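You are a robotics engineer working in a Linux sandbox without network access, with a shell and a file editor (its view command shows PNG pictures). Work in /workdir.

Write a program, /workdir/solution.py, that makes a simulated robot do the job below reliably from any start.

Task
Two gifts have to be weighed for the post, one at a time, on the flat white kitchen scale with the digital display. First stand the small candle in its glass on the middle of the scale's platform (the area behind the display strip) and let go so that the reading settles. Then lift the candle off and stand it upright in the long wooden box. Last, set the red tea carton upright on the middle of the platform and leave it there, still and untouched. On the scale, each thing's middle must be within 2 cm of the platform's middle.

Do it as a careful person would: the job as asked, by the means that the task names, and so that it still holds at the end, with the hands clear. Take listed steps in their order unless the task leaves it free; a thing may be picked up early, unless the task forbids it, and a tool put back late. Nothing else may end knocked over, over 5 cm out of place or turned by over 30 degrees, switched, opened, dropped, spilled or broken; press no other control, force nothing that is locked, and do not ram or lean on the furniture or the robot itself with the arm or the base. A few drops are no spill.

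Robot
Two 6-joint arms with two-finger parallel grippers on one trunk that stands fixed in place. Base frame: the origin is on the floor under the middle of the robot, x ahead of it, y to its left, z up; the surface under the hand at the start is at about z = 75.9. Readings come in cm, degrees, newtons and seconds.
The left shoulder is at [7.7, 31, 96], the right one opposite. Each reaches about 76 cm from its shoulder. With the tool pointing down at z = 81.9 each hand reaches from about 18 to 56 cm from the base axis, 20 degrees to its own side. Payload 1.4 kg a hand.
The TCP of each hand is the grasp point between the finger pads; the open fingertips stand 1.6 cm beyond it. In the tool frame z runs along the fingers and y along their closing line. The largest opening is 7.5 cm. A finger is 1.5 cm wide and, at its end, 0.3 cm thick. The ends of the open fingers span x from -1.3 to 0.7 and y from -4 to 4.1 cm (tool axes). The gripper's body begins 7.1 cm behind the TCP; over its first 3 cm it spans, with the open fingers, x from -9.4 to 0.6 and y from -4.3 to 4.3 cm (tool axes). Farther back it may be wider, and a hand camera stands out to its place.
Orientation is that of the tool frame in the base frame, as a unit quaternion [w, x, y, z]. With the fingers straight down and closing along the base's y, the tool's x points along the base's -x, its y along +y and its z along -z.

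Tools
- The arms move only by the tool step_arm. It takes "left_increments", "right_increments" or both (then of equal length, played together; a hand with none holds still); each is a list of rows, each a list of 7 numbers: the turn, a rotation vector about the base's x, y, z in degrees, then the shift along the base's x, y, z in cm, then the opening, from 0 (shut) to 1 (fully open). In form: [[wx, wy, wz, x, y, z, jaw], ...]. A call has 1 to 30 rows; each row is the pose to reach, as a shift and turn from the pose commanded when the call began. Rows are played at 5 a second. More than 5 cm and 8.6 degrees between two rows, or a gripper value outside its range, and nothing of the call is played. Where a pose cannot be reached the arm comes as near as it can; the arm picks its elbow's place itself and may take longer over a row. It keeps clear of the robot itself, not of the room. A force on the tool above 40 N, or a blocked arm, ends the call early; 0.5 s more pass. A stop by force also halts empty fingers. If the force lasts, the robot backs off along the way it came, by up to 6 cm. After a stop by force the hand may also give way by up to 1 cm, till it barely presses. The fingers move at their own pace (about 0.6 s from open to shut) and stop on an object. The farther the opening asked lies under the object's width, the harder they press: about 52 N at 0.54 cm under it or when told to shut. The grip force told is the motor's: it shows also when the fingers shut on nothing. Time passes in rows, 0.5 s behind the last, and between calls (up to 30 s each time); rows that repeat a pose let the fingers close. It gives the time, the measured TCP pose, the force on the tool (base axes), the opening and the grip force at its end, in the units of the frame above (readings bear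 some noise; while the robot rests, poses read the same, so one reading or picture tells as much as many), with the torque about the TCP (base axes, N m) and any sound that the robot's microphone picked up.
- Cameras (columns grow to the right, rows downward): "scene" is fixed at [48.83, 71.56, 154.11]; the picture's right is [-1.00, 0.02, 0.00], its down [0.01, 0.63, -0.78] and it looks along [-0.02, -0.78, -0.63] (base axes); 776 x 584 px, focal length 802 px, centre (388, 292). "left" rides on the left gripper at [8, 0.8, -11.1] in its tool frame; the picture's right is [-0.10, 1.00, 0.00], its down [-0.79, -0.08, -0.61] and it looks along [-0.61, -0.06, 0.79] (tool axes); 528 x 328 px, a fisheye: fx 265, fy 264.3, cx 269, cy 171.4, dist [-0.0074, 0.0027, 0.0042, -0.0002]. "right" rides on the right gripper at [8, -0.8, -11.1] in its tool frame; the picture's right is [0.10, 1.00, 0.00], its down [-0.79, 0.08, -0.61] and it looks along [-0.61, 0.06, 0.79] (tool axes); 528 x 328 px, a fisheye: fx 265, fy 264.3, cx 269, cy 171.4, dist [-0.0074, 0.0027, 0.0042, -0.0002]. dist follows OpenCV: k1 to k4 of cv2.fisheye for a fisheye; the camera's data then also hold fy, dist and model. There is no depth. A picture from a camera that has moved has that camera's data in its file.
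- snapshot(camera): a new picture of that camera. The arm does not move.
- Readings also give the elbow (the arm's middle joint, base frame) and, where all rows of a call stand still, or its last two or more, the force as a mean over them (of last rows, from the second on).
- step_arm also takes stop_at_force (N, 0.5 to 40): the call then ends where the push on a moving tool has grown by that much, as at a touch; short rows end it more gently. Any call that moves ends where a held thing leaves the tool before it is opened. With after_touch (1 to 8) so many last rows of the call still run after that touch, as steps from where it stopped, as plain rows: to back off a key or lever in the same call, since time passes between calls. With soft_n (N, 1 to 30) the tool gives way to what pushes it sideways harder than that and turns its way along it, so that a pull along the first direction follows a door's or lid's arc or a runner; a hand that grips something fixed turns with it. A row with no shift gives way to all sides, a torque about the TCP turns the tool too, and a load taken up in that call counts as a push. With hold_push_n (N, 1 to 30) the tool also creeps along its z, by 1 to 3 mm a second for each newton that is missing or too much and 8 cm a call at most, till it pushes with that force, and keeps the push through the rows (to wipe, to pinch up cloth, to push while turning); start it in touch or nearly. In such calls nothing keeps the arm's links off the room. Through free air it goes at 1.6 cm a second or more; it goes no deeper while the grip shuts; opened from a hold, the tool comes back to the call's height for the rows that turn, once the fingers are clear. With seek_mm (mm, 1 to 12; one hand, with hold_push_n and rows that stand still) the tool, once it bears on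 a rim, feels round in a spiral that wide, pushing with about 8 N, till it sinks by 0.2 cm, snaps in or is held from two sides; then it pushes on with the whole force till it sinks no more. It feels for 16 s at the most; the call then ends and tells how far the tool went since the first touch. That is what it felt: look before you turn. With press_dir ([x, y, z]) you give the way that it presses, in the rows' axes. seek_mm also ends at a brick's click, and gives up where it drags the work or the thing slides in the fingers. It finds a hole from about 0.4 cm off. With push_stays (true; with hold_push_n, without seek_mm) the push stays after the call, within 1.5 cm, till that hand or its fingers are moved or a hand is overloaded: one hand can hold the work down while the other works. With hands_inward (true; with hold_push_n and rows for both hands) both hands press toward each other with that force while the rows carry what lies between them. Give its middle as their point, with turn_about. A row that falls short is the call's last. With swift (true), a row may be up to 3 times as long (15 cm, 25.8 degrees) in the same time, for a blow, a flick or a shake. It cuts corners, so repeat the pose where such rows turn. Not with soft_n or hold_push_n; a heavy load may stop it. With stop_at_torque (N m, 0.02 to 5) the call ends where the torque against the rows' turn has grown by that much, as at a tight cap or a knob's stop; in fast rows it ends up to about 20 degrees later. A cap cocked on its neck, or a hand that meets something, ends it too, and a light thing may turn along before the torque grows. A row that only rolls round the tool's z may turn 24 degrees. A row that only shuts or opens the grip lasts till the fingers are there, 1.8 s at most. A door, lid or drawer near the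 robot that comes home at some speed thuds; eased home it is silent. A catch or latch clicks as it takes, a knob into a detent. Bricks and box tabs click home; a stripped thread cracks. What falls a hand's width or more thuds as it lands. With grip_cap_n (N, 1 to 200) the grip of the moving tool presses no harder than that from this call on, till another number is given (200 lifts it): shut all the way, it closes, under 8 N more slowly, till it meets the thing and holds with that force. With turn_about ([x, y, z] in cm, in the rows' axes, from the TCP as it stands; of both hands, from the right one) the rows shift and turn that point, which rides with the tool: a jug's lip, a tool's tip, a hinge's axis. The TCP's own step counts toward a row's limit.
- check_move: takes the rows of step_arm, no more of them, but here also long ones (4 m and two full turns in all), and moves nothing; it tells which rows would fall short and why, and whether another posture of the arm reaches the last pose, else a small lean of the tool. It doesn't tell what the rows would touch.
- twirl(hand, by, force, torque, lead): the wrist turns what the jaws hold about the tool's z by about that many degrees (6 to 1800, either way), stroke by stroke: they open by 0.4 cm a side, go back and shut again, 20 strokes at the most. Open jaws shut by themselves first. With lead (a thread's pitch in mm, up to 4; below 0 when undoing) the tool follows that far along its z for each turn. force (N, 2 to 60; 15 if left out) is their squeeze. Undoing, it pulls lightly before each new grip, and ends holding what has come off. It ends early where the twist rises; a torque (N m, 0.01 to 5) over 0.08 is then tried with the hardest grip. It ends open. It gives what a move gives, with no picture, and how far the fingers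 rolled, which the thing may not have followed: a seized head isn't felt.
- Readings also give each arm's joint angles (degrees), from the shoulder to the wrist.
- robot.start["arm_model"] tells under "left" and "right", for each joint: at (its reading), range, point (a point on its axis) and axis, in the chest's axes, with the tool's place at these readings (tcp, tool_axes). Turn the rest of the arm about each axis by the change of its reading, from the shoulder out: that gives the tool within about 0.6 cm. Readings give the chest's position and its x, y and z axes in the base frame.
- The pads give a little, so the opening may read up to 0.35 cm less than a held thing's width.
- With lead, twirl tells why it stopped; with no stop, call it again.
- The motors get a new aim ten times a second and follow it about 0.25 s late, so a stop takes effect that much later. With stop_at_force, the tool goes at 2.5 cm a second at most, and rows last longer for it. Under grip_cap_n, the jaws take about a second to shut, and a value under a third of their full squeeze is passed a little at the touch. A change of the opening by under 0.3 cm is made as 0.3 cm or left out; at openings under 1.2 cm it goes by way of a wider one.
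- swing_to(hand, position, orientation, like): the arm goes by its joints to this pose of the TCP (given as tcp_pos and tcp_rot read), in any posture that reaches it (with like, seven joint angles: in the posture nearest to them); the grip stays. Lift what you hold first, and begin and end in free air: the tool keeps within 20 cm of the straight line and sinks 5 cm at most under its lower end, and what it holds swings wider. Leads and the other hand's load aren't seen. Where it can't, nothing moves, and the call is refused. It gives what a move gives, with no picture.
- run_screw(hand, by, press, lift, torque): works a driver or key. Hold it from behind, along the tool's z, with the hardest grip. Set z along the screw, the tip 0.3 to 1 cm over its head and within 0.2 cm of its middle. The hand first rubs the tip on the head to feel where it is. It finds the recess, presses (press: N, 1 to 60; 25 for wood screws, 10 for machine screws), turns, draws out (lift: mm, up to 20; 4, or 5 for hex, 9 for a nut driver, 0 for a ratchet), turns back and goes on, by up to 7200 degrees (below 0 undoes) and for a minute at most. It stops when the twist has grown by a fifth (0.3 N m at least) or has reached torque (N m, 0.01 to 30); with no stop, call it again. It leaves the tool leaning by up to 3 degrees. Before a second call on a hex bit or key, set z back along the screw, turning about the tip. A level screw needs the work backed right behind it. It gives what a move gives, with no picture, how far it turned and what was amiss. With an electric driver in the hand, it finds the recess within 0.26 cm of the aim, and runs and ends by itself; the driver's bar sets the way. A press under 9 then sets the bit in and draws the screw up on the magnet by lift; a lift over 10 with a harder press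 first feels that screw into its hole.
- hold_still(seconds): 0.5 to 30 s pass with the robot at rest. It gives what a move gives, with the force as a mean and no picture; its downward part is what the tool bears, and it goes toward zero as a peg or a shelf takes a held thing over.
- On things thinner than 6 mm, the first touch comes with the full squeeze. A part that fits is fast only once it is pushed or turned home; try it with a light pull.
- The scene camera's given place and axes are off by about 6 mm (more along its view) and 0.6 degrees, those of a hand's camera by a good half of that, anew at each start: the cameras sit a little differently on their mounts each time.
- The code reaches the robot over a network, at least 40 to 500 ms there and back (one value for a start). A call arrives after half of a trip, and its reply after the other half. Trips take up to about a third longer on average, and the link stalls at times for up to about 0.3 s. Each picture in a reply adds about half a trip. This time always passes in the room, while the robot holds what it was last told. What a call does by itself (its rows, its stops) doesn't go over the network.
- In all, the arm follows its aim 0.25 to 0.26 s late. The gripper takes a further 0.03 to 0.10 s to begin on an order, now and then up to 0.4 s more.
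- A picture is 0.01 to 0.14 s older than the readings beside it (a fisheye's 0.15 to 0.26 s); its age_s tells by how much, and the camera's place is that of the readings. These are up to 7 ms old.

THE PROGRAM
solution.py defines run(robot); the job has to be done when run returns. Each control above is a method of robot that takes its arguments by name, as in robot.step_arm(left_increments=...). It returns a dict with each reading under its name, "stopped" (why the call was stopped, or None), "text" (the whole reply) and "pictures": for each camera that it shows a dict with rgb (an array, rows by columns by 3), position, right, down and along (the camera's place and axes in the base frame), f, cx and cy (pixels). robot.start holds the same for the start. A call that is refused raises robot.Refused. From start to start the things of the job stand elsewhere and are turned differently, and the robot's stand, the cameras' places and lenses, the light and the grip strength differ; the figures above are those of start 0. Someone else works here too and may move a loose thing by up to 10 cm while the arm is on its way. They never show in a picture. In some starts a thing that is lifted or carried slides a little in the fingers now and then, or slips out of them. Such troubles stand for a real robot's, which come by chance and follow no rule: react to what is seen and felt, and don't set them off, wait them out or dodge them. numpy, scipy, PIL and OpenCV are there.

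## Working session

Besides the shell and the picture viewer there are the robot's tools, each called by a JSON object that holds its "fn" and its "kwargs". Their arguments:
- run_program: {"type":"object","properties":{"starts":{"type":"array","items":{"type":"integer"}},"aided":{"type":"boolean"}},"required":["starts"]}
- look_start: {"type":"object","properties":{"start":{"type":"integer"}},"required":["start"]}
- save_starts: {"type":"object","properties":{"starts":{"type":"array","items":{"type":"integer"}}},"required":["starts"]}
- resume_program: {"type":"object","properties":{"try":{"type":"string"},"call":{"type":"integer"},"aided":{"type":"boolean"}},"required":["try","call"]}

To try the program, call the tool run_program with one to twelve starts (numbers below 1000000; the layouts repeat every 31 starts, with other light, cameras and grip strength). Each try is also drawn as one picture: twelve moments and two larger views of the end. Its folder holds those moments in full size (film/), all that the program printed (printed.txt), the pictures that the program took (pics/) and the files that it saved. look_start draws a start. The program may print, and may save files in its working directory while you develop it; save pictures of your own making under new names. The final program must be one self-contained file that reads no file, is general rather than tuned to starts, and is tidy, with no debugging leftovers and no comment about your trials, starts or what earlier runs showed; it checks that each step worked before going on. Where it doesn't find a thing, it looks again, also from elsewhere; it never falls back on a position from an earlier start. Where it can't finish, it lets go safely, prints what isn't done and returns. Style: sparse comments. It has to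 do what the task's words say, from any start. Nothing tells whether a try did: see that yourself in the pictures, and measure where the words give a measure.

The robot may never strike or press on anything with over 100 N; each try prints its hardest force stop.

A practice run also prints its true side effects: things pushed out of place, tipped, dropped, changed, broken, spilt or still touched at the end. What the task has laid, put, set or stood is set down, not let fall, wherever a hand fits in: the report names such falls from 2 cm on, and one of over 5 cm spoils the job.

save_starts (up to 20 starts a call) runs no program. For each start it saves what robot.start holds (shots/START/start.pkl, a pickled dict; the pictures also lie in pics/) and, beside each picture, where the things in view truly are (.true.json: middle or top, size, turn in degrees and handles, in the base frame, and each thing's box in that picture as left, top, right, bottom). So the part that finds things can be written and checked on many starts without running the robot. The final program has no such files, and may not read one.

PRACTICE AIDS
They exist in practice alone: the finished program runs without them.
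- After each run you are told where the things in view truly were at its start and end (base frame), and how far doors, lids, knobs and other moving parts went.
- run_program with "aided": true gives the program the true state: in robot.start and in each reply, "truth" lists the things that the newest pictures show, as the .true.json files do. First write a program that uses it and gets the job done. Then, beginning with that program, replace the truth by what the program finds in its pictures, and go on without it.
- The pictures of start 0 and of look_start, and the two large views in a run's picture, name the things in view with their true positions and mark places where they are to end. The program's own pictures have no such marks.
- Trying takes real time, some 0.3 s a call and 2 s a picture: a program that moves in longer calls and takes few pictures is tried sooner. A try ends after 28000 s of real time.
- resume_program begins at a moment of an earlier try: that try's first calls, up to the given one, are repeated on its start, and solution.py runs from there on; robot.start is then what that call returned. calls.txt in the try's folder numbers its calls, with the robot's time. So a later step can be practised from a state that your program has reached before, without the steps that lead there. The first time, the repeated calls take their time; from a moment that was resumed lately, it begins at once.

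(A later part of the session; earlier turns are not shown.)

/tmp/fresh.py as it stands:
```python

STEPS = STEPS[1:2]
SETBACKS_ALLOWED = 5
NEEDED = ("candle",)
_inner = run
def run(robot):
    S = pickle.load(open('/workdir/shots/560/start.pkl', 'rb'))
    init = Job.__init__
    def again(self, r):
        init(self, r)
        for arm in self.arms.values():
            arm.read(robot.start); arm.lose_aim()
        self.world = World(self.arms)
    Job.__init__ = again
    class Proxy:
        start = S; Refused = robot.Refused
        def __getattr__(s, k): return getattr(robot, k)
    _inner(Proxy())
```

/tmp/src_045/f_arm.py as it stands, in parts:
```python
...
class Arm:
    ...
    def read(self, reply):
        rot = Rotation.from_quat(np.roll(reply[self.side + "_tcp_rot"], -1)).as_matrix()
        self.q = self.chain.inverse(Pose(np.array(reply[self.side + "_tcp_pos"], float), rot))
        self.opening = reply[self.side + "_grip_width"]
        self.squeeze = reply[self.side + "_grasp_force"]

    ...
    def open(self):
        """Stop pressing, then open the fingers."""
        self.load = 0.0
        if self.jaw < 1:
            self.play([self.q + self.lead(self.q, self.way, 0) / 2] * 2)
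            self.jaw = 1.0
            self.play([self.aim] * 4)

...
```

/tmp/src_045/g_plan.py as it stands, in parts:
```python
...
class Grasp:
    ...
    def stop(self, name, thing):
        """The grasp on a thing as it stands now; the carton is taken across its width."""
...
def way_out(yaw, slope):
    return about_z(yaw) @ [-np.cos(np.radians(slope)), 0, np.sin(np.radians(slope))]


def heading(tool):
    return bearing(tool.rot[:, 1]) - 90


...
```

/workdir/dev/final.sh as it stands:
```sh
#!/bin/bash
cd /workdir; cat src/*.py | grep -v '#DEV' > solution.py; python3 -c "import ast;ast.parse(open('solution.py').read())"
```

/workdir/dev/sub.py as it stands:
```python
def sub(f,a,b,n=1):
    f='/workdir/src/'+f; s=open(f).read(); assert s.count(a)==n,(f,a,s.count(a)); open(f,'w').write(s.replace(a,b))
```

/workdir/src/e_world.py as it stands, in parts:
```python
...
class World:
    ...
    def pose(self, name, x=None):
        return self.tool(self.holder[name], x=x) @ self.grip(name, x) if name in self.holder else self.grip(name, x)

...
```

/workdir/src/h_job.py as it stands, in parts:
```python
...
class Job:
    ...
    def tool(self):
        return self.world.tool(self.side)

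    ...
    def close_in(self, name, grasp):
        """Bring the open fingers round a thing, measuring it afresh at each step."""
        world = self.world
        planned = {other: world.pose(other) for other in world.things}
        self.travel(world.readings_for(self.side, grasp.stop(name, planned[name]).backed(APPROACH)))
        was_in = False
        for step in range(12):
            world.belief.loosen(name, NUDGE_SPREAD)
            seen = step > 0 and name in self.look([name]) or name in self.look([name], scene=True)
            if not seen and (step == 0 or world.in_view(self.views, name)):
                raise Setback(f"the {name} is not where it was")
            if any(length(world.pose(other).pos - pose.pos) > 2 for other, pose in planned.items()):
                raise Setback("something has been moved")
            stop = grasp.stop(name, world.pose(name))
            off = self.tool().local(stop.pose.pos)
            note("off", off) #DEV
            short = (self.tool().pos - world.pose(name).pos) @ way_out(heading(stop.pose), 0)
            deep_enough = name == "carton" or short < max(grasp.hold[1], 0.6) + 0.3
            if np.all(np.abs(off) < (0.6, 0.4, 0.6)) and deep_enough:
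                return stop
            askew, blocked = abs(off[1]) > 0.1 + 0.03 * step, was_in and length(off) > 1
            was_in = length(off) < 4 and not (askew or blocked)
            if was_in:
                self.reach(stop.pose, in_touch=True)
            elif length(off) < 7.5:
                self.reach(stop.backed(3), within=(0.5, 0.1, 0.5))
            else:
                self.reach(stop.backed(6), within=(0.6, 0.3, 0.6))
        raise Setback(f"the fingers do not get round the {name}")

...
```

View /workdir/runs/050_start560/film.png

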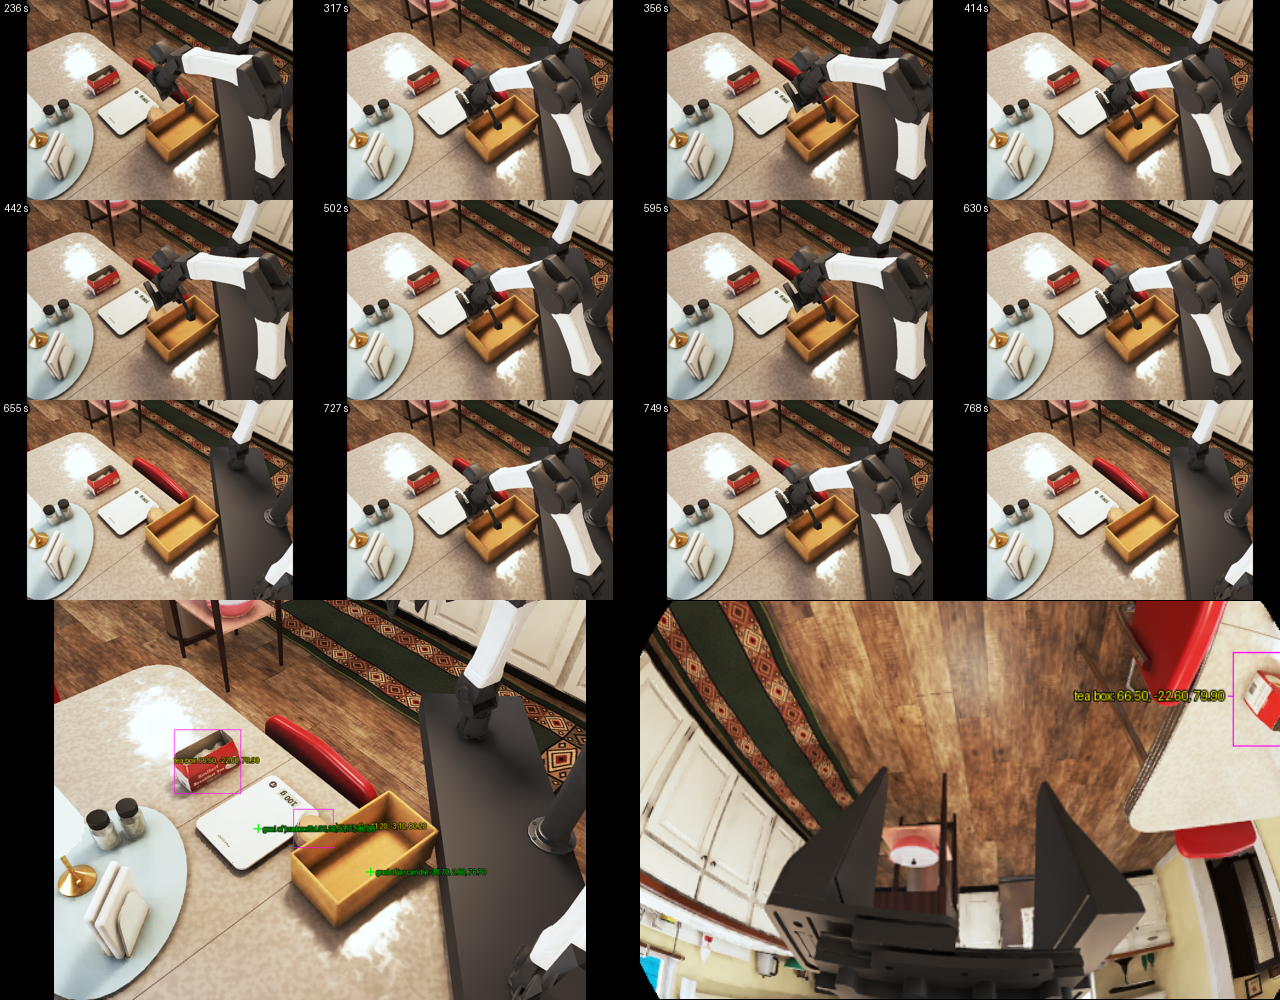

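```bash
cd /workdir; cat src/g_plan.py
```

```text
# ---------------------------------------------------------------- planning

STAND = Block(16, 43, 0, TABLE, 86.5)
ARM_FOOT = drum(4, -10, 4)
APPROACH = 11.0
LEAST_SLACK, LEAST_ROOM, LEAST_CLEARANCE = 0.65, 2.5, -0.4
TUCK_RADIUS, TUCK_HEIGHT = 27, 103
HEIGHT_COST, CLIMB_COST, LENGTH_COST = 0.15, 0.4, 0.7


@dataclass(frozen=True)
class Gift:
    weight: float
    squeeze: float
    speed: float
    widths: tuple
    holds: dict  # the cost of each place for the TCP: (height, distance short of the middle)


GIFTS = {"candle": Gift(2.5, 40, 2.0, (5.5, 7.3), {(4.4, 0): 0, (5.2, 0): 0.25, (5.2, 0.6): 1, (6.2, 1.6): 18,
                                                   (6.3, 1.8): 40, (6.4, 2): 60}),
         "carton": Gift(1.5, 8, 1.2, (4.8, 7.0), {(4.8, 0): 0, (4.8, 2): 1, (5.2, 4): 3, (5.4, 5.5): 8})}


@dataclass
class Stop:
    """A tool pose at a thing, and the way from there into the free."""
    pose: Pose
    away: np.ndarray
    cost: float

    def backed(self, distance):
        return self.pose.shifted(self.away * distance)


@dataclass
class Grasp:
    side: str
    yaw: float
    pitch: float
    hold: tuple
    slope: float = 90

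    def stop(self, name, thing):
        """The grasp on a thing as it stands now; the carton is taken across its width."""
        yaw = self.yaw + (wrap(bearing(thing.rot[:, 0]) - self.yaw, 180) if KINDS[name].period else 0)
        height, short = self.hold
        leaning = Pose(thing.pos, turn(np.degrees(np.cross(UP, thing.rot[:, 2]))))
        pose = leaning @ tool_pose(height * UP + short * way_out(yaw, 0), yaw, self.pitch)
        return Stop(pose, leaning.rot @ way_out(yaw, self.slope), 0)


def way_out(yaw, slope):
    return about_z(yaw) @ [-np.cos(np.radians(slope)), 0, np.sin(np.radians(slope))]


def heading(tool):
    return bearing(tool.rot[:, 1]) - 90


def span(start, end):
    """Length of the way between two poses, two degrees counting as a cm."""
    return max(length(end.pos - start.pos), length(turn_between(start.rot, end.rot)) / 2)


def crowding(clearance):
    return np.maximum(2.5 - clearance, 0) ** 2


class Planner:
    """Grasps, places and routes for one arm among the things as they are known now."""

    def __init__(self, world, side):
        self.world, self.side = world, side
        self.chain = world.arms[side].chain
        self.solids = {name: [(world.pose(name), block) for block in KINDS[name].blocks]
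                       for name in world.things if name not in world.holder}
        self.solids["robot"] = [(upright(0, 0, 0), STAND), (upright(*self.chain.base), ARM_FOOT)]
        self.solids["chairs"] = world.chairs
        self.hand = hand_balls(FULL_OPENING)

    def clearance(self, poses, balls, without=()):
        """Least gap to the surroundings at each pose."""
        points = np.array([pose.place(balls[:, :3]) for pose in poses])
        gap = points[..., 2] - TABLE
        middle = points.mean((0, 1))
        size = length(points - middle).max() + 8
        for pose, block in [s for name in self.solids if name not in without for s in self.solids[name]]:
            if block.distance(pose.local(middle)) < size:
                gap = np.minimum(gap, block.distance(pose.local(points)))
        return (gap - balls[:, 3]).min(1)

    def strain(self, pose):
        """Cost of a pose for the joints; infinite where they cannot take it."""
        q = self.world.readings_for(self.side, pose)
        room, slack = self.chain.room(q), min(self.chain.slack(q), self.chain.slack(self.chain.inverse(pose)))
        if slack < LEAST_SLACK or room < LEAST_ROOM:
            return np.inf
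        wrist_turn = ((q[4] - 90) / 60) ** 2 + (q[5] / 120) ** 2
        return 0.5 * max(2.5 - slack, 0) ** 2 + 0.03 * max(10 - room, 0) ** 2 + wrist_turn

    def rate(self, name, thing, pose, yaw, slopes):
        """The best way in and out for the hand at a thing that stands at this pose."""
        best = Stop(pose, UP, np.inf), 90
        strain = self.strain(pose)
        if strain < np.inf:
            body = self.hand[self.hand[:, 2] < -5]
            for slope in slopes:
                away = way_out(yaw, slope)
                poses = [pose.shifted(away * d) for d in (0, 2, 4.5, 7.5, APPROACH)]
                gaps = self.clearance(poses, self.hand, without=[name])
                own = min(KINDS[name].blocks[0].distance(thing.local(p.place(body[:, :3]))).min() for p in poses[:3])
                cost = strain + self.strain(poses[-1]) / 3 + crowding(gaps).mean() + crowding(gaps.min()) \
                    + crowding(own + 1) + ((slope - slopes[0]) / 60) ** 2
                if min(gaps.min(), own) > LEAST_CLEARANCE and cost < best[0].cost:
                    best = Stop(pose, away, cost), slope
        return best

    def yaws_toward(self, point, step):
        return bearing(point[:2] - self.chain.base[:2]) + np.arange(-90, 91, step)

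    def grasps(self, name, pitch, hold, yaw_step):
        """The cheapest grasp with this pitch and hold, and its cost."""
        thing = self.world.pose(name)
        lengthwise = bearing(thing.rot[:, 0]) + np.array([0, 180])
        best = np.inf, None
        for yaw in lengthwise if KINDS[name].period else self.yaws_toward(thing.pos, yaw_step):
            grasp = Grasp(self.side, yaw, pitch, hold)
            stop, grasp.slope = self.rate(name, thing, grasp.stop(name, thing).pose, yaw, slopes_for(pitch))
            if stop.cost < best[0]:
                best = stop.cost, grasp
        return best

    def tipping_risk(self, name, yaw):
        """The narrow carton is steadiest on the scale's edge when it crosses it aslant."""
        if name != "carton" or "scale" not in self.solids:
            return 0
        return 4 * np.cos(2 * np.radians(yaw - bearing(self.world.pose("scale").rot[:, 0]))) ** 2

    def placing(self, name, spots, held):
        """The cheapest way to stand a thing, held at this pose in the tool frame, on one of the spots."""
        best = Stop(None, UP, np.inf)
        load = load_balls(name, held)
        pitch = bearing(-held.rot[[2, 0], 2])
        for spot, spot_cost in spots:
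            for yaw in self.yaws_toward(spot, 15):
                pose = tool_pose(spot, yaw, pitch)
                pose = pose.shifted(spot - pose.place(held.pos))
                stop, _ = self.rate(name, pose @ held, pose, yaw, slopes_for(pitch))
                stop.cost += spot_cost + self.tipping_risk(name, yaw)
                if stop.cost < best.cost:
                    above = [pose.shifted(UP * h) for h in (3, 6.5, self.height_to_clear(spot))]
                    gaps = np.minimum(self.clearance(above, self.hand, [name]), self.clearance(above, load, [name]))
                    stop.cost += crowding(gaps.min()) + self.strain(above[-1]) / 3
                    if gaps.min() > 0 and stop.cost < best.cost:
                        best = stop
        return best

    def can_stand(self, name, spot):
        """Whether the held thing hangs low over this spot and would stand clear of all else there."""
        thing = self.world.pose(name)
        stood = upright(*spot, bearing(thing.rot[:, 0])).shifted(0.5 * UP)
        return thing.pos[2] - spot[2] < 2.5 and self.clearance([stood], load_balls(name, upright(0, 0, 0)))[0] > 0.2

    def height_to_clear(self, spot):
        """How high above a spot the way down begins."""
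        in_box = "box" in self.solids and BOX_HULL.beside(self.world.pose("box").local(spot)) < 0
        return BOX_HEIGHT + 1.5 if in_box else 3.0

    # ------------------------------------------------------------ routes, as lists of joint readings

    def tucked(self, azimuth, pitch=20):
        pose = tool_pose([*(self.chain.base + about_z(azimuth)[:, 0] * TUCK_RADIUS)[:2], TUCK_HEIGHT], azimuth, pitch)
        return self.chain.inverse(pose)

    def straight(self, start, end):
        """Readings along a straight line between two poses."""
        count = int(span(start, end)) + 1
        return [self.world.readings_for(self.side, start.toward(end, (k + 1) / count)) for k in range(count)]

    def route_cost(self, path, balls):
        if not self.chain.can_follow(path):
            return np.inf
        poses = [self.world.tool(self.side, q) for q in path]
        gaps = np.concatenate([self.clearance(poses[i:i + 8], balls) for i in range(0, len(poses), 8)])
        if gaps.min() < min(gaps[0], gaps[-1], 0.8) - 0.5:
            return np.inf
        return crowding(gaps).sum() + 0.03 * len(path)

    def cheapest(self, paths, balls, surcharges=0):
        """The route that keeps clearest."""
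        costs = np.array([self.route_cost(path, balls) for path in paths]) + surcharges
        note("  routes", costs) #DEV
        if min(costs) == np.inf:
            raise NoWay("there is no free way for the arm")
        return paths[int(np.argmin(costs))]

    def travel(self, goal):
        """A route for the empty hand to these joint readings."""
        start, here = self.world.arms[self.side].q, self.world.tool(self.side)
        tucks = [self.tucked(self.chain.sign * q[0]) for q in (start, goal)]
        outward = unit((here.pos - self.chain.base) * (1, 1, 0))
        rises = [[]] + [self.straight(here, here.shifted(by)) for by in (6 * UP, 14 * UP, 9 * outward + 5 * UP)]
        paths = [rise + joint_line([rise[-1] if rise else start, *via, goal])
                 for rise in rises for via in ([], tucks[:1], tucks[1:], tucks)]
        return self.cheapest(paths, self.hand + [0, 0, 0, 1])

    def withdrawal(self):
        """A straight way into the free for the open hand, along the gap between its fingers."""
        here = self.world.tool(self.side)
        slopes = slopes_for(bearing(-here.rot[2, [2, 0]]))
        ends = [here.shifted(way_out(heading(here), slope) * distance)
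                for slope in slopes for distance in (APPROACH, APPROACH / 2)]
        surcharges = 15 * crowding(self.clearance(ends, self.hand) - 2) + 5 * (np.arange(len(ends)) > 0)
        return self.cheapest([self.straight(here, end) for end in ends], self.hand, surcharges)

    def skim(self, corners, balls):
        """Poses along a track, as low as keeps them clear, and what that way costs."""
        track = [a.toward(b, k / count) for a, b in zip(corners, corners[1:])
                 for count in [int(span(a, b) / 1.5) + 1] for k in range(count)]
        track = corners[:1] * 3 + track + corners[-1:] * 4
        first, last = corners[0].pos[2], corners[-1].pos[2]
        levels = min(first, last) + np.arange(19.0)
        climb = np.abs(levels[:, None] - levels)
        total, choices = 100 * np.abs(levels - first), []
        for pose in track:
            gaps = self.clearance([pose.at_height(level) for level in levels], balls)
            costs = total[:, None] + np.where(climb > 4, np.inf, CLIMB_COST * climb) \
                + (crowding(gaps) + HEIGHT_COST * (levels - levels[0])) * np.maximum(climb / 1.5, 1)
            choices.append(costs.argmin(0))
            total = costs.min(0)
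        picked = [np.argmin(total + 100 * np.abs(levels - last))]
        for choice in choices[:0:-1]:
            picked.insert(0, choice[picked[0]])
        poses = [pose.at_height(levels[k]) for pose, k in zip(track, picked)]
        return poses[1:-1], HEIGHT_COST * sum(picked) + LENGTH_COST * len(track)

    def carry(self, name, goal):
        """A low route for a held thing to this tool pose, keeping it upright; the carton is best turned early."""
        here = self.world.tool(self.side)
        balls = np.vstack([self.hand, load_balls(name, here.inverse() @ self.world.pose(name))])
        paths, surcharges = [], []
        for back, aside, turned in itertools.product((0, 5, 10), (0, -8, 8), (1, 0.5) if name == "carton" else [0.5]):
            backed = here.shifted(back * way_out(heading(here), 0))
            middle = backed.toward(goal, 0.5).shifted(aside * unit(np.cross(UP, goal.pos - backed.pos)))
            poses, surcharge = self.skim([here, backed, Pose(middle.pos, here.toward(goal, turned).rot), goal], balls)
            paths.append([q for a, b in zip([here, *poses], [*poses, goal]) for q in self.straight(a, b)])
            surcharges.append(surcharge + 30 * (1 - turned))
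        return self.cheapest(paths, balls, surcharges)


def slopes_for(pitch):
    return [90 - pitch] + [slope for slope in (10, 40, 65, 90) if abs(slope - 90 + pitch) > 12]


def load_balls(name, held):
    """Points all over a held thing, in the tool frame."""
    points = KINDS[name].blocks[0].surface()
    return np.c_[held.place(points), np.zeros(len(points))]


def joint_line(corners):
    return [a + (b - a) * (k + 1) / count for a, b in zip(corners, corners[1:])
            for count in [int(np.abs(b - a).max() / 1.5) + 1] for k in range(count)]


def paced(chain, start, path, speed):
    """One reading per row along a path, at up to speed cm a row; gently at both ends and near full stretch."""
    path = np.array([start, *path])
    rows = [max(span(chain.forward(a), chain.forward(b)) / speed, abs(b[2] - a[2]) / max(chain.bend(b) / 6, 3), 1e-6)
            for a, b in zip(path, path[1:])]
    gone = np.cumsum([0, *rows])
    count = int(gone[-1]) + 3
    steps = np.minimum(np.minimum(np.arange(count) + 1, count - np.arange(count) - 0.3), 3)
    marks = np.cumsum(steps) / steps.sum() * gone[-1]
    return list(np.array([np.interp(marks, gone, column) for column in path.T]).T)


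def best_grasp(world, name, spots, pitches, yaw_step):
    """The arm and grasp that suit both where a thing stands and where it goes."""
    options = []
    for side, pitch, (hold, hold_cost) in itertools.product(SIDES, pitches, GIFTS[name].holds.items()):
        cost, grasp = Planner(world, side).grasps(name, pitch, hold, yaw_step)
        if grasp:
            options.append((cost + ((pitch - 25) / 40) ** 2 + hold_cost, grasp))
    best = np.inf, None
    for cost, grasp in sorted(options, key=lambda option: option[0]):
        if cost < best[0]:
            held = grasp.stop(name, world.pose(name)).pose.inverse() @ world.pose(name)
            total = cost + Planner(world, grasp.side).placing(name, spots, held).cost
            if total < best[0]:
                best = total, grasp
    note("plan", name, best) #DEV
    return best[1]


def plan_move(world, name, spots):
    """A grasp from a coarse choice, or else from a fine one of those that reach farthest."""
    return best_grasp(world, name, spots, np.arange(0, 76, 5), 7.5) \
        or best_grasp(world, name, spots, np.arange(60, 80, 2.5), 2.5)
```

```bash
cd /workdir; cat src/f_arm.py; cat dev/sub.py
```

```text
# ---------------------------------------------------------------- driving the soft joints

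STIFFNESS = np.array([80.0, 80, 80, 10, 10, 10])  # N m per radian
FRICTION_LAG = np.array([0.2, 0.2, 0.6, 0.42, 0.3, 0.3])
SHOULDER_LAG_PER_CM = 0.0135
RESIDUAL_LIMIT = np.array([0.4, 0.8, 0.9, 1.2, 0.6, 0.6])
LEARNING_RATE = 0.4
LARGEST_MISS = 3.5
MAX_ROWS = 30


class Arm:
    """One arm, driven in joint readings; its aim leads by what friction and load hold back."""

    def __init__(self, robot, side):
        self.robot, self.side = robot, side
        self.chain = Chain(robot.start, side)
        self.read(robot.start)
        self.camera_at = self.chain.forward(self.q).local(robot.start["pictures"][side]["position"])
        self.lose_aim()
        self.jaw = 1.0
        self.load = 0.0
        self.residual = {-1: np.zeros(6), 1: np.zeros(6)}

    def read(self, reply):
        rot = Rotation.from_quat(np.roll(reply[self.side + "_tcp_rot"], -1)).as_matrix()
        self.q = self.chain.inverse(Pose(np.array(reply[self.side + "_tcp_pos"], float), rot))
        self.opening = reply[self.side + "_grip_width"]
        self.squeeze = reply[self.side + "_grasp_force"]

    def lose_aim(self):
        """At the start and after a stop, the commanded pose is known only to lie near the measured one."""
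        self.aim, self.way = self.q, np.zeros(6)
        self.aim_doubts = [0.75, 0.45, 0.3]

    def lead(self, q, way, load):
        """How far the aim has to lie beyond joints that move this way under this load."""
        tool, axes, points = self.chain.frames(q)
        torque = np.sum(axes * np.cross(tool.pos - points, UP * load), -1) / 100
        lag = FRICTION_LAG + SHOULDER_LAG_PER_CM * length((points[4] - points[1])[:2]) * (np.arange(6) == 1)
        return np.degrees(torque / STIFFNESS) + way * lag + sum((way == w) * self.residual[w] for w in (-1, 1))

    def play(self, aims, **options):
        """Send joint aims as rows, with rows put in between where two lie too far apart."""
        poses = [self.chain.forward(self.aim)]
        for aim in aims:
            last, pose = poses[-1], self.chain.forward(aim)
            count = int(max(length(pose.pos - last.pos) / 4.8, length(turn_between(last.rot, pose.rot)) / 8.3)) + 1
            poses += [last.toward(pose, (k + 1) / count) for k in range(count)]
        for first in range(0, len(poses) - 1, MAX_ROWS):
            origin, *part = poses[first:first + MAX_ROWS + 1]
            rows = [[*turn_between(origin.rot, p.rot).tolist(), *(p.pos - origin.pos).tolist(), self.jaw] for p in part]
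            try:
                reply = self.robot.step_arm(**{self.side + "_increments": rows}, **options)
            except self.robot.Refused as refusal:
                raise Setback(f"a move was refused: {refusal}") from refusal
            self.read(reply)
            self.aim = self.chain.inverse(part[-1])
            if reply["stopped"] or any("out of reach" in key for key in reply):
                self.lose_aim()
                note("STOPPED", reply["text"]) #DEV
                if reply["stopped"]:
                    raise (Slip if "left the tool" in reply["stopped"] else Setback)(reply["stopped"])
                if length(part[-1].pos - origin.pos) > 1:
                    raise Setback("the arm fell short")

    def follow(self, path, load=None, in_touch=False):
        """Go through these joint readings, taking up or giving away load on the way."""
        loads = np.linspace(self.load, self.load if load is None else load, min(len(path), 3) + 1)[1:]
        way, driven = self.way.copy(), np.zeros(6, bool)
        idle_lead = self.aim - self.q - self.lead(self.q, way, self.load)
        turning_point, aims = self.q.copy(), []
        for i, q in enumerate(path):
            moves = np.abs(q - turning_point) > 0.03
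            way[moves], turning_point[moves] = np.sign(q - turning_point)[moves], q[moves]
            driven |= moves
            self.load = loads[min(i, len(loads) - 1)]
            aims.append(self.chain.within_limits(q + self.lead(q, way, self.load) + idle_lead * ~driven))
        self.way = way
        self.play(aims + aims[-1:])
        miss = self.chain.forward(self.q).pos - self.chain.forward(path[-1]).pos
        if length(miss) > LARGEST_MISS:
            self.play([self.q] * 2)
            raise (HeldUp if unit(miss)[2] > 0.7 else Setback)("the arm is held back")
        missed = self.aim - self.q - self.lead(self.q, way, self.load)
        note(f"  follow {self.side} n={len(path)} miss", self.chain.forward(self.q).pos - self.chain.forward(path[-1]).pos, way * driven, missed, self.opening) #DEV
        if not in_touch:
            self.learn(missed * driven)

    def learn(self, missed):
        """Put a miss down to the aim while that is in doubt, and else to friction."""
        doubt = self.aim_doubts.pop(0) if self.aim_doubts else 0
        self.aim = self.aim - doubt * missed
        for way, residual in self.residual.items():
            residual += LEARNING_RATE * (1 - doubt) * missed * (self.way == way)
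            np.clip(residual, -RESIDUAL_LIMIT, RESIDUAL_LIMIT, out=residual)

    def correct(self, shift):
        """Shift the tool a little by the three stiff joints alone."""
        tool, axes, points = self.chain.frames(self.q)
        slopes = np.radians(np.cross(axes, tool.pos - points))[:3].T
        change = np.linalg.solve(slopes.T @ slopes + 0.003 * np.eye(3), slopes.T @ shift)
        self.follow([self.q + np.r_[change, 0, 0, 0]])

    def shut(self, force):
        self.jaw = 0.0
        self.play([self.aim] * 4, grip_cap_n=force)

    def open(self):
        """Stop pressing, then open the fingers."""
        self.load = 0.0
        if self.jaw < 1:
            self.play([self.q + self.lead(self.q, self.way, 0) / 2] * 2)
            self.jaw = 1.0
            self.play([self.aim] * 4)

    def picture(self):
        """A picture of the hand's camera, taken once the arm has stopped swaying."""
        for _ in range(4):
            picture = self.robot.snapshot(camera=self.side)["pictures"][self.side]
            if length(self.chain.forward(self.q).place(self.camera_at) - picture["position"]) < 0.2:
                break
            note("SWAY") #DEV
            self.read(self.robot.hold_still(seconds=1))
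        return picture


def sub(f,a,b,n=1):
    f='/workdir/src/'+f; s=open(f).read(); assert s.count(a)==n,(f,a,s.count(a)); open(f,'w').write(s.replace(a,b))
```

```bash
cd /workdir; python3 - <<'E'
exec(open('dev/sub.py').read())
sub('h_job.py', """            short = (self.tool().pos - world.pose(name).pos) @ way_out(heading(stop.pose), 0)
""", """            short = grasp.hold[1] + (self.tool().pos - stop.pose.pos) @ way_out(heading(stop.pose), 0)
""")
E
dev/build.sh /tmp/fresh.py
```

```text
(no output)
```

{"fn": "resume_program", "kwargs": {"try": "047_start560", "call": 90, "aided": true}}

```text
start 560: the program ran to its end; ended at 348 s after 38 calls; force stops 0; side effects: none; picture: runs/051_start560/film.png
truly, at the start (base frame, cm): jar candle middle [73.3, 7.6, 80.1], turned -135.0 degrees; kitchen scale pan top [54.3, -6.5, 77.8], turned -45.0 degrees; peg box top [31.1, 2.1, 76.7], turned -140.0 degrees; tea box middle [66.5, -22.6, 79.9], turned -135.0 degrees; kitchen scale tare button middle [50.8, -17.7, 77.9], slid to -0.0 (shut 0.0, open 0.2); kitchen scale middle [53.0, -7.8, 76.9], turned -45.0 degrees; peg box middle [31.1, 2.1, 80.5], turned -140.0 degrees
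truly, at the end (base frame, cm): jar candle middle [31.1, 2.3, 80.0], turned 109.0 degrees; kitchen scale pan top [54.3, -6.5, 77.8], turned -45.0 degrees; peg box top [30.6, 2.7, 76.7], turned -138.0 degrees; tea box middle [66.5, -22.6, 79.9], turned -135.0 degrees
truly, parts that move: kitchen scale tare button slides from 0 (shut) to 2 (open) mm: -0 at the start, -0 to -0 on the way, -0 at the end
calls 39 cpu 86
```

```bash
cd /workdir; dev/final.sh; grep -n 'note(\|report(\|#DEV\|pickle\|open(' solution.py; awk 'length>120' solution.py | wc -l; python3 -m pyflakes solution.py 2>&1 | head; python3 - <<'E'
import ast,re
s=open('/workdir/solution.py').read()
t=ast.parse(s)
names=set()
for n in ast.walk(t):
    if isinstance(n,(ast.FunctionDef,ast.ClassDef)): names.add(n.name)
    if isinstance(n,ast.Name) and isinstance(n.ctx,ast.Store): names.add(n.id)
    if isinstance(n,ast.Attribute) and isinstance(n.ctx,ast.Store): names.add(n.attr)
print([n for n in names if len(re.findall(r'\b'+n+r'\b',s))<2])
E
cp solution.py /tmp/final_052.py; rm -rf /tmp/src_052; cp -r src /tmp/src_052; wc -l solution.py
```

```text
1158:    def open(self):
1691:        self.arm.open()
0
python3.13: No module named pyflakes
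['run', '__matmul__']
1791 solution.py
```

{"fn": "run_program", "kwargs": {"starts": [562,563,564,565,566,567,568,569,570,571,572,573]}}

```text
start 562: the program ran to its end; ended at 228 s after 93 calls; force stops 0; side effects: none; picture: runs/052_start562/film.png
truly, at the start (base frame, cm): jar candle middle [76.9, 11.1, 80.1], turned -135.0 degrees; kitchen scale pan top [57.8, -3.0, 77.8], turned -45.0 degrees; peg box top [31.2, 11.6, 76.7], turned -29.0 degrees; tea box middle [70.0, -19.1, 79.9], turned -135.0 degrees; peg box middle [31.2, 11.6, 80.5], turned -29.0 degrees; kitchen scale tare button middle [54.4, -14.2, 77.9], slid to -0.0 (shut 0.0, open 0.2); kitchen scale middle [56.6, -4.2, 76.9], turned -45.0 degrees
truly, at the end (base frame, cm): jar candle middle [31.5, 11.8, 80.0], turned -166.0 degrees; kitchen scale pan top [57.8, -3.0, 77.8], turned -45.0 degrees; tea box middle [58.0, -2.9, 81.7], turned -166.0 degrees
truly, parts that move: kitchen scale tare button slides from 0 (shut) to 2 (open) mm: -0 at the start, -0 to -0 on the way, -0 at the end; table lamp switch turns from 0 (shut) to 50 (open) degrees: 50 at the start, 50 to 50 on the way, 50 at the end

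start 563: the program ran to its end; ended at 349 s after 130 calls; force stops 0; side effects: none; picture: runs/052_start563/film.png
truly, at the start (base frame, cm): jar candle middle [71.2, -16.8, 80.1], turned 135.0 degrees; kitchen scale pan top [57.1, 2.3, 77.8], turned -135.0 degrees; peg box top [74.0, 30.3, 76.7], turned -139.0 degrees; tea box middle [41.0, -9.9, 79.9], turned 135.0 degrees; kitchen scale tare button middle [45.9, 5.7, 77.9], slid to -0.0 (shut 0.0, open 0.2); table pepper shaker middle [60.0, -21.8, 81.0], turned 135.0 degrees; table salt shaker middle [63.3, -26.5, 81.0], turned 135.0 degrees; kitchen scale middle [55.9, 3.5, 76.9], turned -135.0 degrees; battery table lamp middle [72.8, -29.7, 89.8], turned 135.0 degrees; oval tray middle [74.2, -22.6, 76.4], turned -175.0 degrees
truly, at the end (base frame, cm): jar candle middle [70.0, 26.2, 80.0], turned -146.0 degrees; peg box top [73.9, 30.3, 76.7], turned -139.0 degrees; tea box middle [56.9, 2.2, 81.7], turned -178.0 degrees
truly, parts that move: kitchen scale tare button slides from 0 (shut) to 2 (open) mm: -0 at the start, -0 to -0 on the way, -0 at the end; table lamp switch turns from 0 (shut) to 50 (open) degrees: 50 at the start, 50 to 50 on the way, 50 at the end
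Setback: stopped in row 7 (right hand): the held thing left the tool; the commanded pose is now the measured one
Setback: stopped in row 8 (right hand): the held thing left the tool; the commanded pose is now the measured one

start 564: the program ran to its end; ended at 365 s after 164 calls; force stops 0; side effects: none; picture: runs/052_start564/film.png
truly, at the start (base frame, cm): jar candle middle [73.3, 7.6, 80.1], turned -135.0 degrees; kitchen scale pan top [54.3, -6.5, 77.8], turned -45.0 degrees; peg box top [30.5, 2.1, 76.7], turned 47.0 degrees; tea box middle [66.5, -22.6, 79.9], turned -135.0 degrees; peg box middle [30.5, 2.1, 80.5], turned 47.0 degrees; kitchen scale tare button middle [50.8, -17.7, 77.9], slid to -0.0 (shut 0.0, open 0.2); kitchen scale middle [53.0, -7.8, 76.9], turned -45.0 degrees; wad of napkins middle [72.7, 19.2, 83.6], turned -95.0 degrees; wad of napkins middle [74.4, 18.6, 84.0], turned -95.0 degrees
truly, at the end (base frame, cm): jar candle middle [32.8, 4.4, 80.0], turned 158.0 degrees; kitchen scale pan top [54.3, -6.5, 77.8], turned -45.0 degrees; peg box top [30.4, 2.3, 76.7], turned 48.0 degrees; tea box middle [54.4, -6.2, 81.7], turned 177.0 degrees
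truly, parts that move: kitchen scale tare button slides from 0 (shut) to 2 (open) mm: -0 at the start, -0 to -0 on the way, -0 at the end; table lamp switch turns from 0 (shut) to 50 (open) degrees: 50 at the start, 50 to 50 on the way, 50 at the end
Setback: stopped in row 6 (left hand): the held thing left the tool; the commanded pose is now the measured one
Setback: stopped in row 10 (left hand): the held thing left the tool; the commanded pose is now the measured one
Setback: something has been moved
Setback: stopped in row 8 (right hand): the held thing left the tool; the commanded pose is now the measured one

start 565: the program ran to its end; ended at 305 s after 122 calls; force stops 0; side effects: none; picture: runs/052_start565/film.png
truly, at the start (base frame, cm): jar candle middle [69.8, 11.1, 80.1], turned -135.0 degrees; kitchen scale pan top [52.0, -3.8, 77.8], turned -45.0 degrees; peg box top [32.5, 9.8, 76.7], turned 109.0 degrees; tea box middle [62.9, -19.1, 79.9], turned -135.0 degrees; peg box middle [32.5, 9.8, 80.5], turned 109.0 degrees; kitchen scale tare button middle [48.6, -15.1, 77.9], slid to -0.0 (shut 0.0, open 0.2); kitchen scale middle [50.8, -5.1, 76.9], turned -45.0 degrees
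truly, at the end (base frame, cm): jar candle middle [32.1, 8.9, 80.0], turned 131.0 degrees; kitchen scale pan top [52.0, -3.8, 77.8], turned -45.0 degrees; peg box top [32.5, 9.8, 76.7], turned 109.0 degrees; tea box middle [52.1, -3.9, 81.7], turned -89.0 degrees
truly, parts that move: kitchen scale tare button slides from 0 (shut) to 2 (open) mm: -0 at the start, -0 to -0 on the way, -0 at the end; table lamp switch turns from 0 (shut) to 50 (open) degrees: 50 at the start, 50 to 50 on the way, 50 at the end
Setback: stopped in row 6 (left hand): the held thing left the tool; the commanded pose is now the measured one

start 566: the program ran to its end; ended at 235 s after 92 calls; force stops 0; side effects: none; picture: runs/052_start566/film.png
truly, at the start (base frame, cm): jar candle middle [76.9, 11.1, 80.1], turned -135.0 degrees; kitchen scale pan top [57.8, -3.0, 77.8], turned -45.0 degrees; peg box top [29.8, 12.4, 76.7], turned 112.0 degrees; tea box middle [70.0, -19.1, 79.9], turned -135.0 degrees; kitchen scale tare button middle [54.4, -14.2, 77.9], slid to -0.0 (shut 0.0, open 0.2); kitchen scale middle [56.6, -4.2, 76.9], turned -45.0 degrees; peg box middle [29.8, 12.4, 80.5], turned 112.0 degrees
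truly, at the end (base frame, cm): jar candle middle [31.1, 9.3, 80.0], turned -175.0 degrees; kitchen scale pan top [57.8, -3.0, 77.8], turned -45.0 degrees; peg box top [29.8, 12.4, 76.7], turned 112.0 degrees; tea box middle [58.3, -2.9, 81.7], turned 178.0 degrees
truly, parts that move: kitchen scale tare button slides from 0 (shut) to 2 (open) mm: -0 at the start, -0 to -0 on the way, -0 at the end; table lamp switch turns from 0 (shut) to 50 (open) degrees: 50 at the start, 50 to 50 on the way, 50 at the end

start 567: the program ran to its end; ended at 225 s after 93 calls; force stops 0; side effects: none; picture: runs/052_start567/film.png
truly, at the start (base frame, cm): jar candle middle [71.2, -16.8, 80.1], turned 135.0 degrees; kitchen scale pan top [57.1, 2.3, 77.8], turned -135.0 degrees; peg box top [70.6, 31.7, 76.7], turned -110.0 degrees; tea box middle [41.0, -9.9, 79.9], turned 135.0 degrees; kitchen scale tare button middle [45.9, 5.7, 77.9], slid to -0.0 (shut 0.0, open 0.2); kitchen scale middle [55.9, 3.5, 76.9], turned -135.0 degrees; table salt shaker middle [63.3, -26.5, 81.0], turned 135.0 degrees; peg box middle [70.6, 31.7, 80.5], turned -110.0 degrees; table pepper shaker middle [60.0, -21.8, 81.0], turned 135.0 degrees; battery table lamp middle [72.8, -29.7, 89.8], turned 135.0 degrees
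truly, at the end (base frame, cm): jar candle middle [69.7, 29.2, 80.0], turned 156.0 degrees; kitchen scale pan top [57.1, 2.3, 77.8], turned -135.0 degrees; peg box top [70.6, 31.7, 76.7], turned -110.0 degrees; tea box middle [57.0, 2.2, 81.7], turned -179.0 degrees
truly, parts that move: kitchen scale tare button slides from 0 (shut) to 2 (open) mm: -0 at the start, -0 to -0 on the way, -0 at the end; table lamp switch turns from 0 (shut) to 50 (open) degrees: 50 at the start, 50 to 50 on the way, 50 at the end

start 568: the program ran to its end; ended at 228 s after 93 calls; force stops 0; side effects: none; picture: runs/052_start568/film.png
truly, at the start (base frame, cm): jar candle middle [71.2, -16.8, 80.1], turned 135.0 degrees; kitchen scale pan top [57.1, 2.3, 77.8], turned -135.0 degrees; peg box top [72.0, 27.2, 76.7], turned 39.0 degrees; tea box middle [41.0, -9.9, 79.9], turned 135.0 degrees; kitchen scale tare button middle [45.9, 5.7, 77.9], slid to -0.0 (shut 0.0, open 0.2); kitchen scale middle [55.9, 3.5, 76.9], turned -135.0 degrees; peg box middle [72.0, 27.2, 80.5], turned 39.0 degrees
truly, at the end (base frame, cm): jar candle middle [67.4, 23.5, 80.0], turned 123.0 degrees; peg box top [72.0, 27.2, 76.7], turned 39.0 degrees; tea box middle [57.3, 2.4, 81.7], turned -178.0 degrees
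truly, parts that move: kitchen scale tare button slides from 0 (shut) to 2 (open) mm: -0 at the start, -0 to -0 on the way, -0 at the end; table lamp switch turns from 0 (shut) to 50 (open) degrees: 50 at the start, 50 to 50 on the way, 50 at the end

start 569: the program ran to its end; ended at 345 s after 135 calls; force stops 0; side effects: none; picture: runs/052_start569/film.png
truly, at the start (base frame, cm): jar candle middle [73.3, 7.6, 80.1], turned -135.0 degrees; kitchen scale pan top [54.3, -6.5, 77.8], turned -45.0 degrees; peg box top [30.4, 1.8, 76.7], turned 47.0 degrees; tea box middle [66.5, -22.6, 79.9], turned -135.0 degrees; peg box middle [30.4, 1.8, 80.5], turned 47.0 degrees; kitchen scale tare button middle [50.8, -17.7, 77.9], slid to -0.0 (shut 0.0, open 0.2); kitchen scale middle [53.0, -7.8, 76.9], turned -45.0 degrees; wad of napkins middle [72.7, 19.2, 83.6], turned -95.0 degrees; wad of napkins middle [74.4, 18.6, 84.0], turned -95.0 degrees; napkin holder middle [73.5, 19.1, 81.8], turned -95.0 degrees
truly, at the end (base frame, cm): jar candle middle [32.3, 3.9, 80.0], turned 134.0 degrees; kitchen scale pan top [54.3, -6.5, 77.8], turned -45.0 degrees; tea box middle [54.5, -6.0, 81.7], turned -168.0 degrees
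truly, parts that move: kitchen scale tare button slides from 0 (shut) to 2 (open) mm: -0 at the start, -0 to -0 on the way, -0 at the end; table lamp switch turns from 0 (shut) to 50 (open) degrees: 50 at the start, 50 to 50 on the way, 50 at the end
Setback: something has been moved
Setback: there is no room to set the carton down

start 570: the program ran to its end; ended at 266 s after 92 calls; force stops 0; side effects: none; picture: runs/052_start570/film.png
truly, at the start (base frame, cm): jar candle middle [71.2, -16.8, 80.1], turned 135.0 degrees; kitchen scale pan top [57.1, 2.3, 77.8], turned -135.0 degrees; tea box middle [41.0, -9.9, 79.9], turned 135.0 degrees; kitchen scale tare button middle [45.9, 5.7, 77.9], slid to -0.0 (shut 0.0, open 0.2); table pepper shaker middle [60.0, -21.8, 81.0], turned 135.0 degrees; kitchen scale middle [55.9, 3.5, 76.9], turned -135.0 degrees; table salt shaker middle [63.3, -26.5, 81.0], turned 135.0 degrees; battery table lamp middle [72.8, -29.7, 89.8], turned 135.0 degrees; peg box middle [70.9, 31.4, 80.5], turned -97.0 degrees; oval tray middle [74.2, -22.6, 76.4], turned -175.0 degrees; table lamp switch middle [74.7, -27.8, 79.3], turned to 50.0 degrees (shut 0.0, open 50.0)
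truly, at the end (base frame, cm): jar candle middle [71.7, 34.5, 80.0], turned 169.0 degrees; tea box middle [57.4, 2.2, 81.7], turned -179.0 degrees
truly, parts that move: kitchen scale tare button slides from 0 (shut) to 2 (open) mm: -0 at the start, -0 to -0 on the way, -0 at the end; table lamp switch turns from 0 (shut) to 50 (open) degrees: 50 at the start, 50 to 50 on the way, 50 at the end

start 571: the program ran to its end; ended at 269 s after 119 calls; force stops 0; side effects: none; picture: runs/052_start571/film.png
truly, at the start (base frame, cm): jar candle middle [73.3, 7.6, 80.1], turned -135.0 degrees; kitchen scale pan top [54.3, -6.5, 77.8], turned -45.0 degrees; peg box top [32.0, 5.2, 76.7], turned 134.0 degrees; tea box middle [66.5, -22.6, 79.9], turned -135.0 degrees; peg box middle [32.0, 5.2, 80.5], turned 134.0 degrees; kitchen scale tare button middle [50.8, -17.7, 77.9], slid to -0.0 (shut 0.0, open 0.2); kitchen scale middle [53.0, -7.8, 76.9], turned -45.0 degrees; wad of napkins middle [72.7, 19.2, 83.6], turned -95.0 degrees
truly, at the end (base frame, cm): jar candle middle [31.8, 5.0, 80.0], turned -176.0 degrees; kitchen scale pan top [54.3, -6.5, 77.8], turned -45.0 degrees; peg box top [32.0, 5.2, 76.7], turned 134.0 degrees; tea box middle [54.3, -6.4, 81.7], turned -170.0 degrees
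truly, parts that move: kitchen scale tare button slides from 0 (shut) to 2 (open) mm: -0 at the start, -0 to -0 on the way, -0 at the end; table lamp switch turns from 0 (shut) to 50 (open) degrees: 50 at the start, 50 to 50 on the way, 50 at the end
Setback: stopped in row 6 (left hand): the held thing left the tool; the commanded pose is now the measured one
Setback: something has been moved

start 572: the program ran to its end; ended at 238 s after 93 calls; force stops 0; side effects: none; picture: runs/052_start572/film.png
truly, at the start (base frame, cm): jar candle middle [71.2, -16.8, 80.1], turned 135.0 degrees; kitchen scale pan top [57.1, 2.3, 77.8], turned -135.0 degrees; tea box middle [41.0, -9.9, 79.9], turned 135.0 degrees; kitchen scale tare button middle [45.9, 5.7, 77.9], slid to -0.0 (shut 0.0, open 0.2); kitchen scale middle [55.9, 3.5, 76.9], turned -135.0 degrees; peg box middle [68.8, 32.9, 80.5], turned -146.0 degrees
truly, at the end (base frame, cm): jar candle middle [66.3, 30.9, 80.0], turned 134.0 degrees; tea box middle [57.3, 2.1, 81.7], turned -179.0 degrees
truly, parts that move: kitchen scale tare button slides from 0 (shut) to 2 (open) mm: -0 at the start, -0 to -0 on the way, -0 at the end; table lamp switch turns from 0 (shut) to 50 (open) degrees: 50 at the start, 50 to 50 on the way, 50 at the end

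start 573: the program ran to its end; ended at 241 s after 93 calls; force stops 0; side effects: none; picture: runs/052_start573/film.png
truly, at the start (base frame, cm): jar candle middle [73.3, 7.6, 80.1], turned -135.0 degrees; kitchen scale pan top [54.3, -6.5, 77.8], turned -45.0 degrees; peg box top [32.1, 7.4, 76.7], turned 180.0 degrees; tea box middle [66.5, -22.6, 79.9], turned -135.0 degrees; kitchen scale tare button middle [50.8, -17.7, 77.9], slid to -0.0 (shut 0.0, open 0.2); kitchen scale middle [53.0, -7.8, 76.9], turned -45.0 degrees; peg box middle [32.1, 7.4, 80.5], turned 180.0 degrees
truly, at the end (base frame, cm): jar candle middle [32.0, 7.3, 80.0], turned -91.0 degrees; kitchen scale pan top [54.3, -6.5, 77.8], turned -45.0 degrees; peg box top [32.1, 7.4, 76.7], turned 180.0 degrees; tea box middle [54.5, -6.3, 81.7], turned 176.0 degrees
truly, parts that move: kitchen scale tare button slides from 0 (shut) to 2 (open) mm: -0 at the start, -0 to -0 on the way, -0 at the end; table lamp switch turns from 0 (shut) to 50 (open) degrees: 50 at the start, 50 to 50 on the way, 50 at the end
```

```bash
cd /workdir; cmp solution.py /tmp/final_052.py && echo same; cat dev/weighed.py; timeout 560 python3 dev/weighed.py runs/052_start56[2-7] 2>&1 | tail -30
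```

```text
same
"""weighed.py RUN... : each gift against the platform's middle in the scene picture after the settling wait"""
exec(open('/workdir/dev/new.py').read())
def note(*a): pass
def load(w,f):
    pic=json.load(open(f[:-3]+'json')); pic['rgb']=cv2.imread(f)[...,::-1].copy(); return w.view('scene',pic)
ims=[];labels=[]
for run in sys.argv[1:]:
    calls=[l.split() for l in open(run+'/calls.txt') if l.strip()[0].isdigit()]
    waits=[i for i in range(1,len(calls)) if calls[i][3]=='hold_still' and float(calls[i][1])-float(calls[i-1][1])>3.5]
    files=[f for f in sorted(glob.glob(run+'/pics/*.png')) if not os.path.basename(f).startswith('000')]
    snaps=[i for i,c in enumerate(calls) if c[3]=='snapshot']; assert len(snaps)==len(files); out=[]
    for i in waits:
        f=next(f for k,f in zip(snaps,files) if k>i and 'scene' in f)
        name='carton' if i==waits[-1] else 'candle'
        w=World({}); v=load(w,files[0]); w.find([v],'scale',STANDING_SPREAD*(1,1,2,5,5,1)); w.fit(v,['scale'],rough=False)
        mid=w.pose('scale').place(PLATFORM_MIDDLE); v=load(w,f)
        w.put(name,w.search([v],name,mid[:2],5)[1]); w.fit(v,['scale',name],rough=False)
        mid=w.pose('scale').place(PLATFORM_MIDDLE)
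        out.append('%s %.1f cm'%(name,length(w.pose(name).pos[:2]-mid[:2])))
        if name=='candle':
            u=v.project(mid[None])[0].astype(int); im=v.rgb[max(u[1]-100,0):u[1]+90,max(u[0]-130,0):u[0]+130,::-1]
            ims.append(np.ascontiguousarray(im)); labels.append(run.split('start')[-1])
    print(run,*out,sep='  ')
mont(ims,'/tmp/weighed.png',4,1.3,labels)
runs/052_start562  candle 0.5 cm  carton 0.7 cm
runs/052_start563  candle 0.3 cm  carton 0.3 cm
runs/052_start564  candle 0.5 cm  carton 0.5 cm
runs/052_start565  candle 0.5 cm  carton 0.7 cm
runs/052_start566  candle 0.3 cm  carton 0.6 cm
runs/052_start567  candle 0.2 cm  carton 0.2 cm
```

View /workdir/runs/052_start569/film.png

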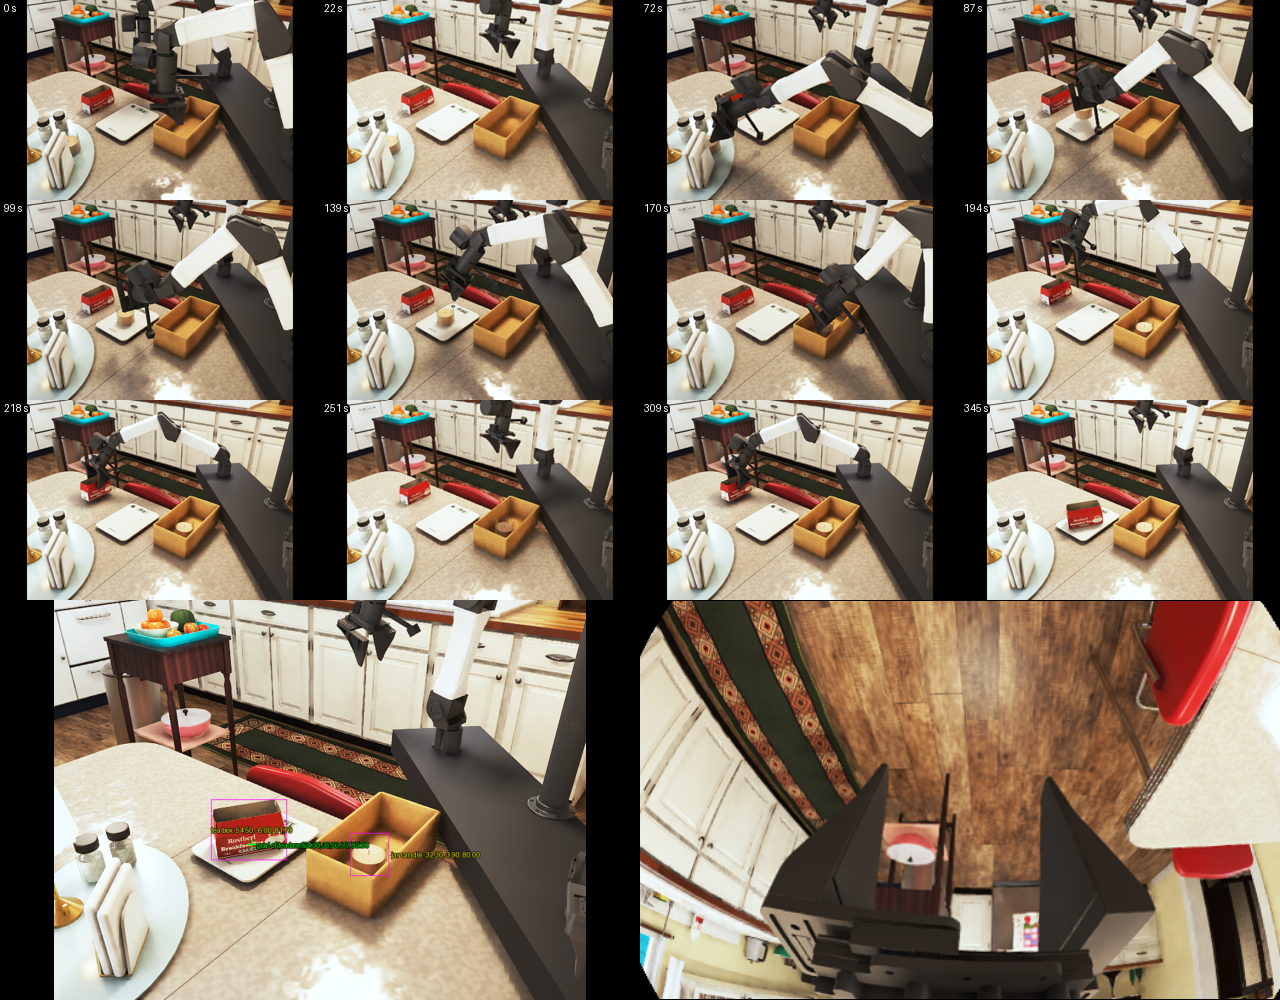

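```bash
cd /workdir; cp /tmp/weighed.png /tmp/weighed_a.png; timeout 560 python3 dev/weighed.py runs/052_start56[89] runs/052_start57[0-3] 2>&1 | tail -12; python3 - <<'E'
import cv2, numpy as np
a=cv2.imread('/tmp/weighed_a.png'); b=cv2.imread('/tmp/weighed.png')
w=max(a.shape[1],b.shape[1])
pad=lambda i: np.pad(i,((0,0),(0,w-i.shape[1]),(0,0)))
cv2.imwrite('/tmp/weighed_all.png',np.vstack([pad(a),pad(b)]))
E
```

```text
runs/052_start568  candle 0.3 cm  carton 0.2 cm
runs/052_start569  candle 0.5 cm  carton 0.9 cm
runs/052_start570  candle 0.3 cm  carton 0.6 cm
runs/052_start571  candle 0.3 cm  carton 0.7 cm
runs/052_start572  candle 0.1 cm  carton 0.5 cm
runs/052_start573  candle 0.1 cm  carton 0.6 cm
```

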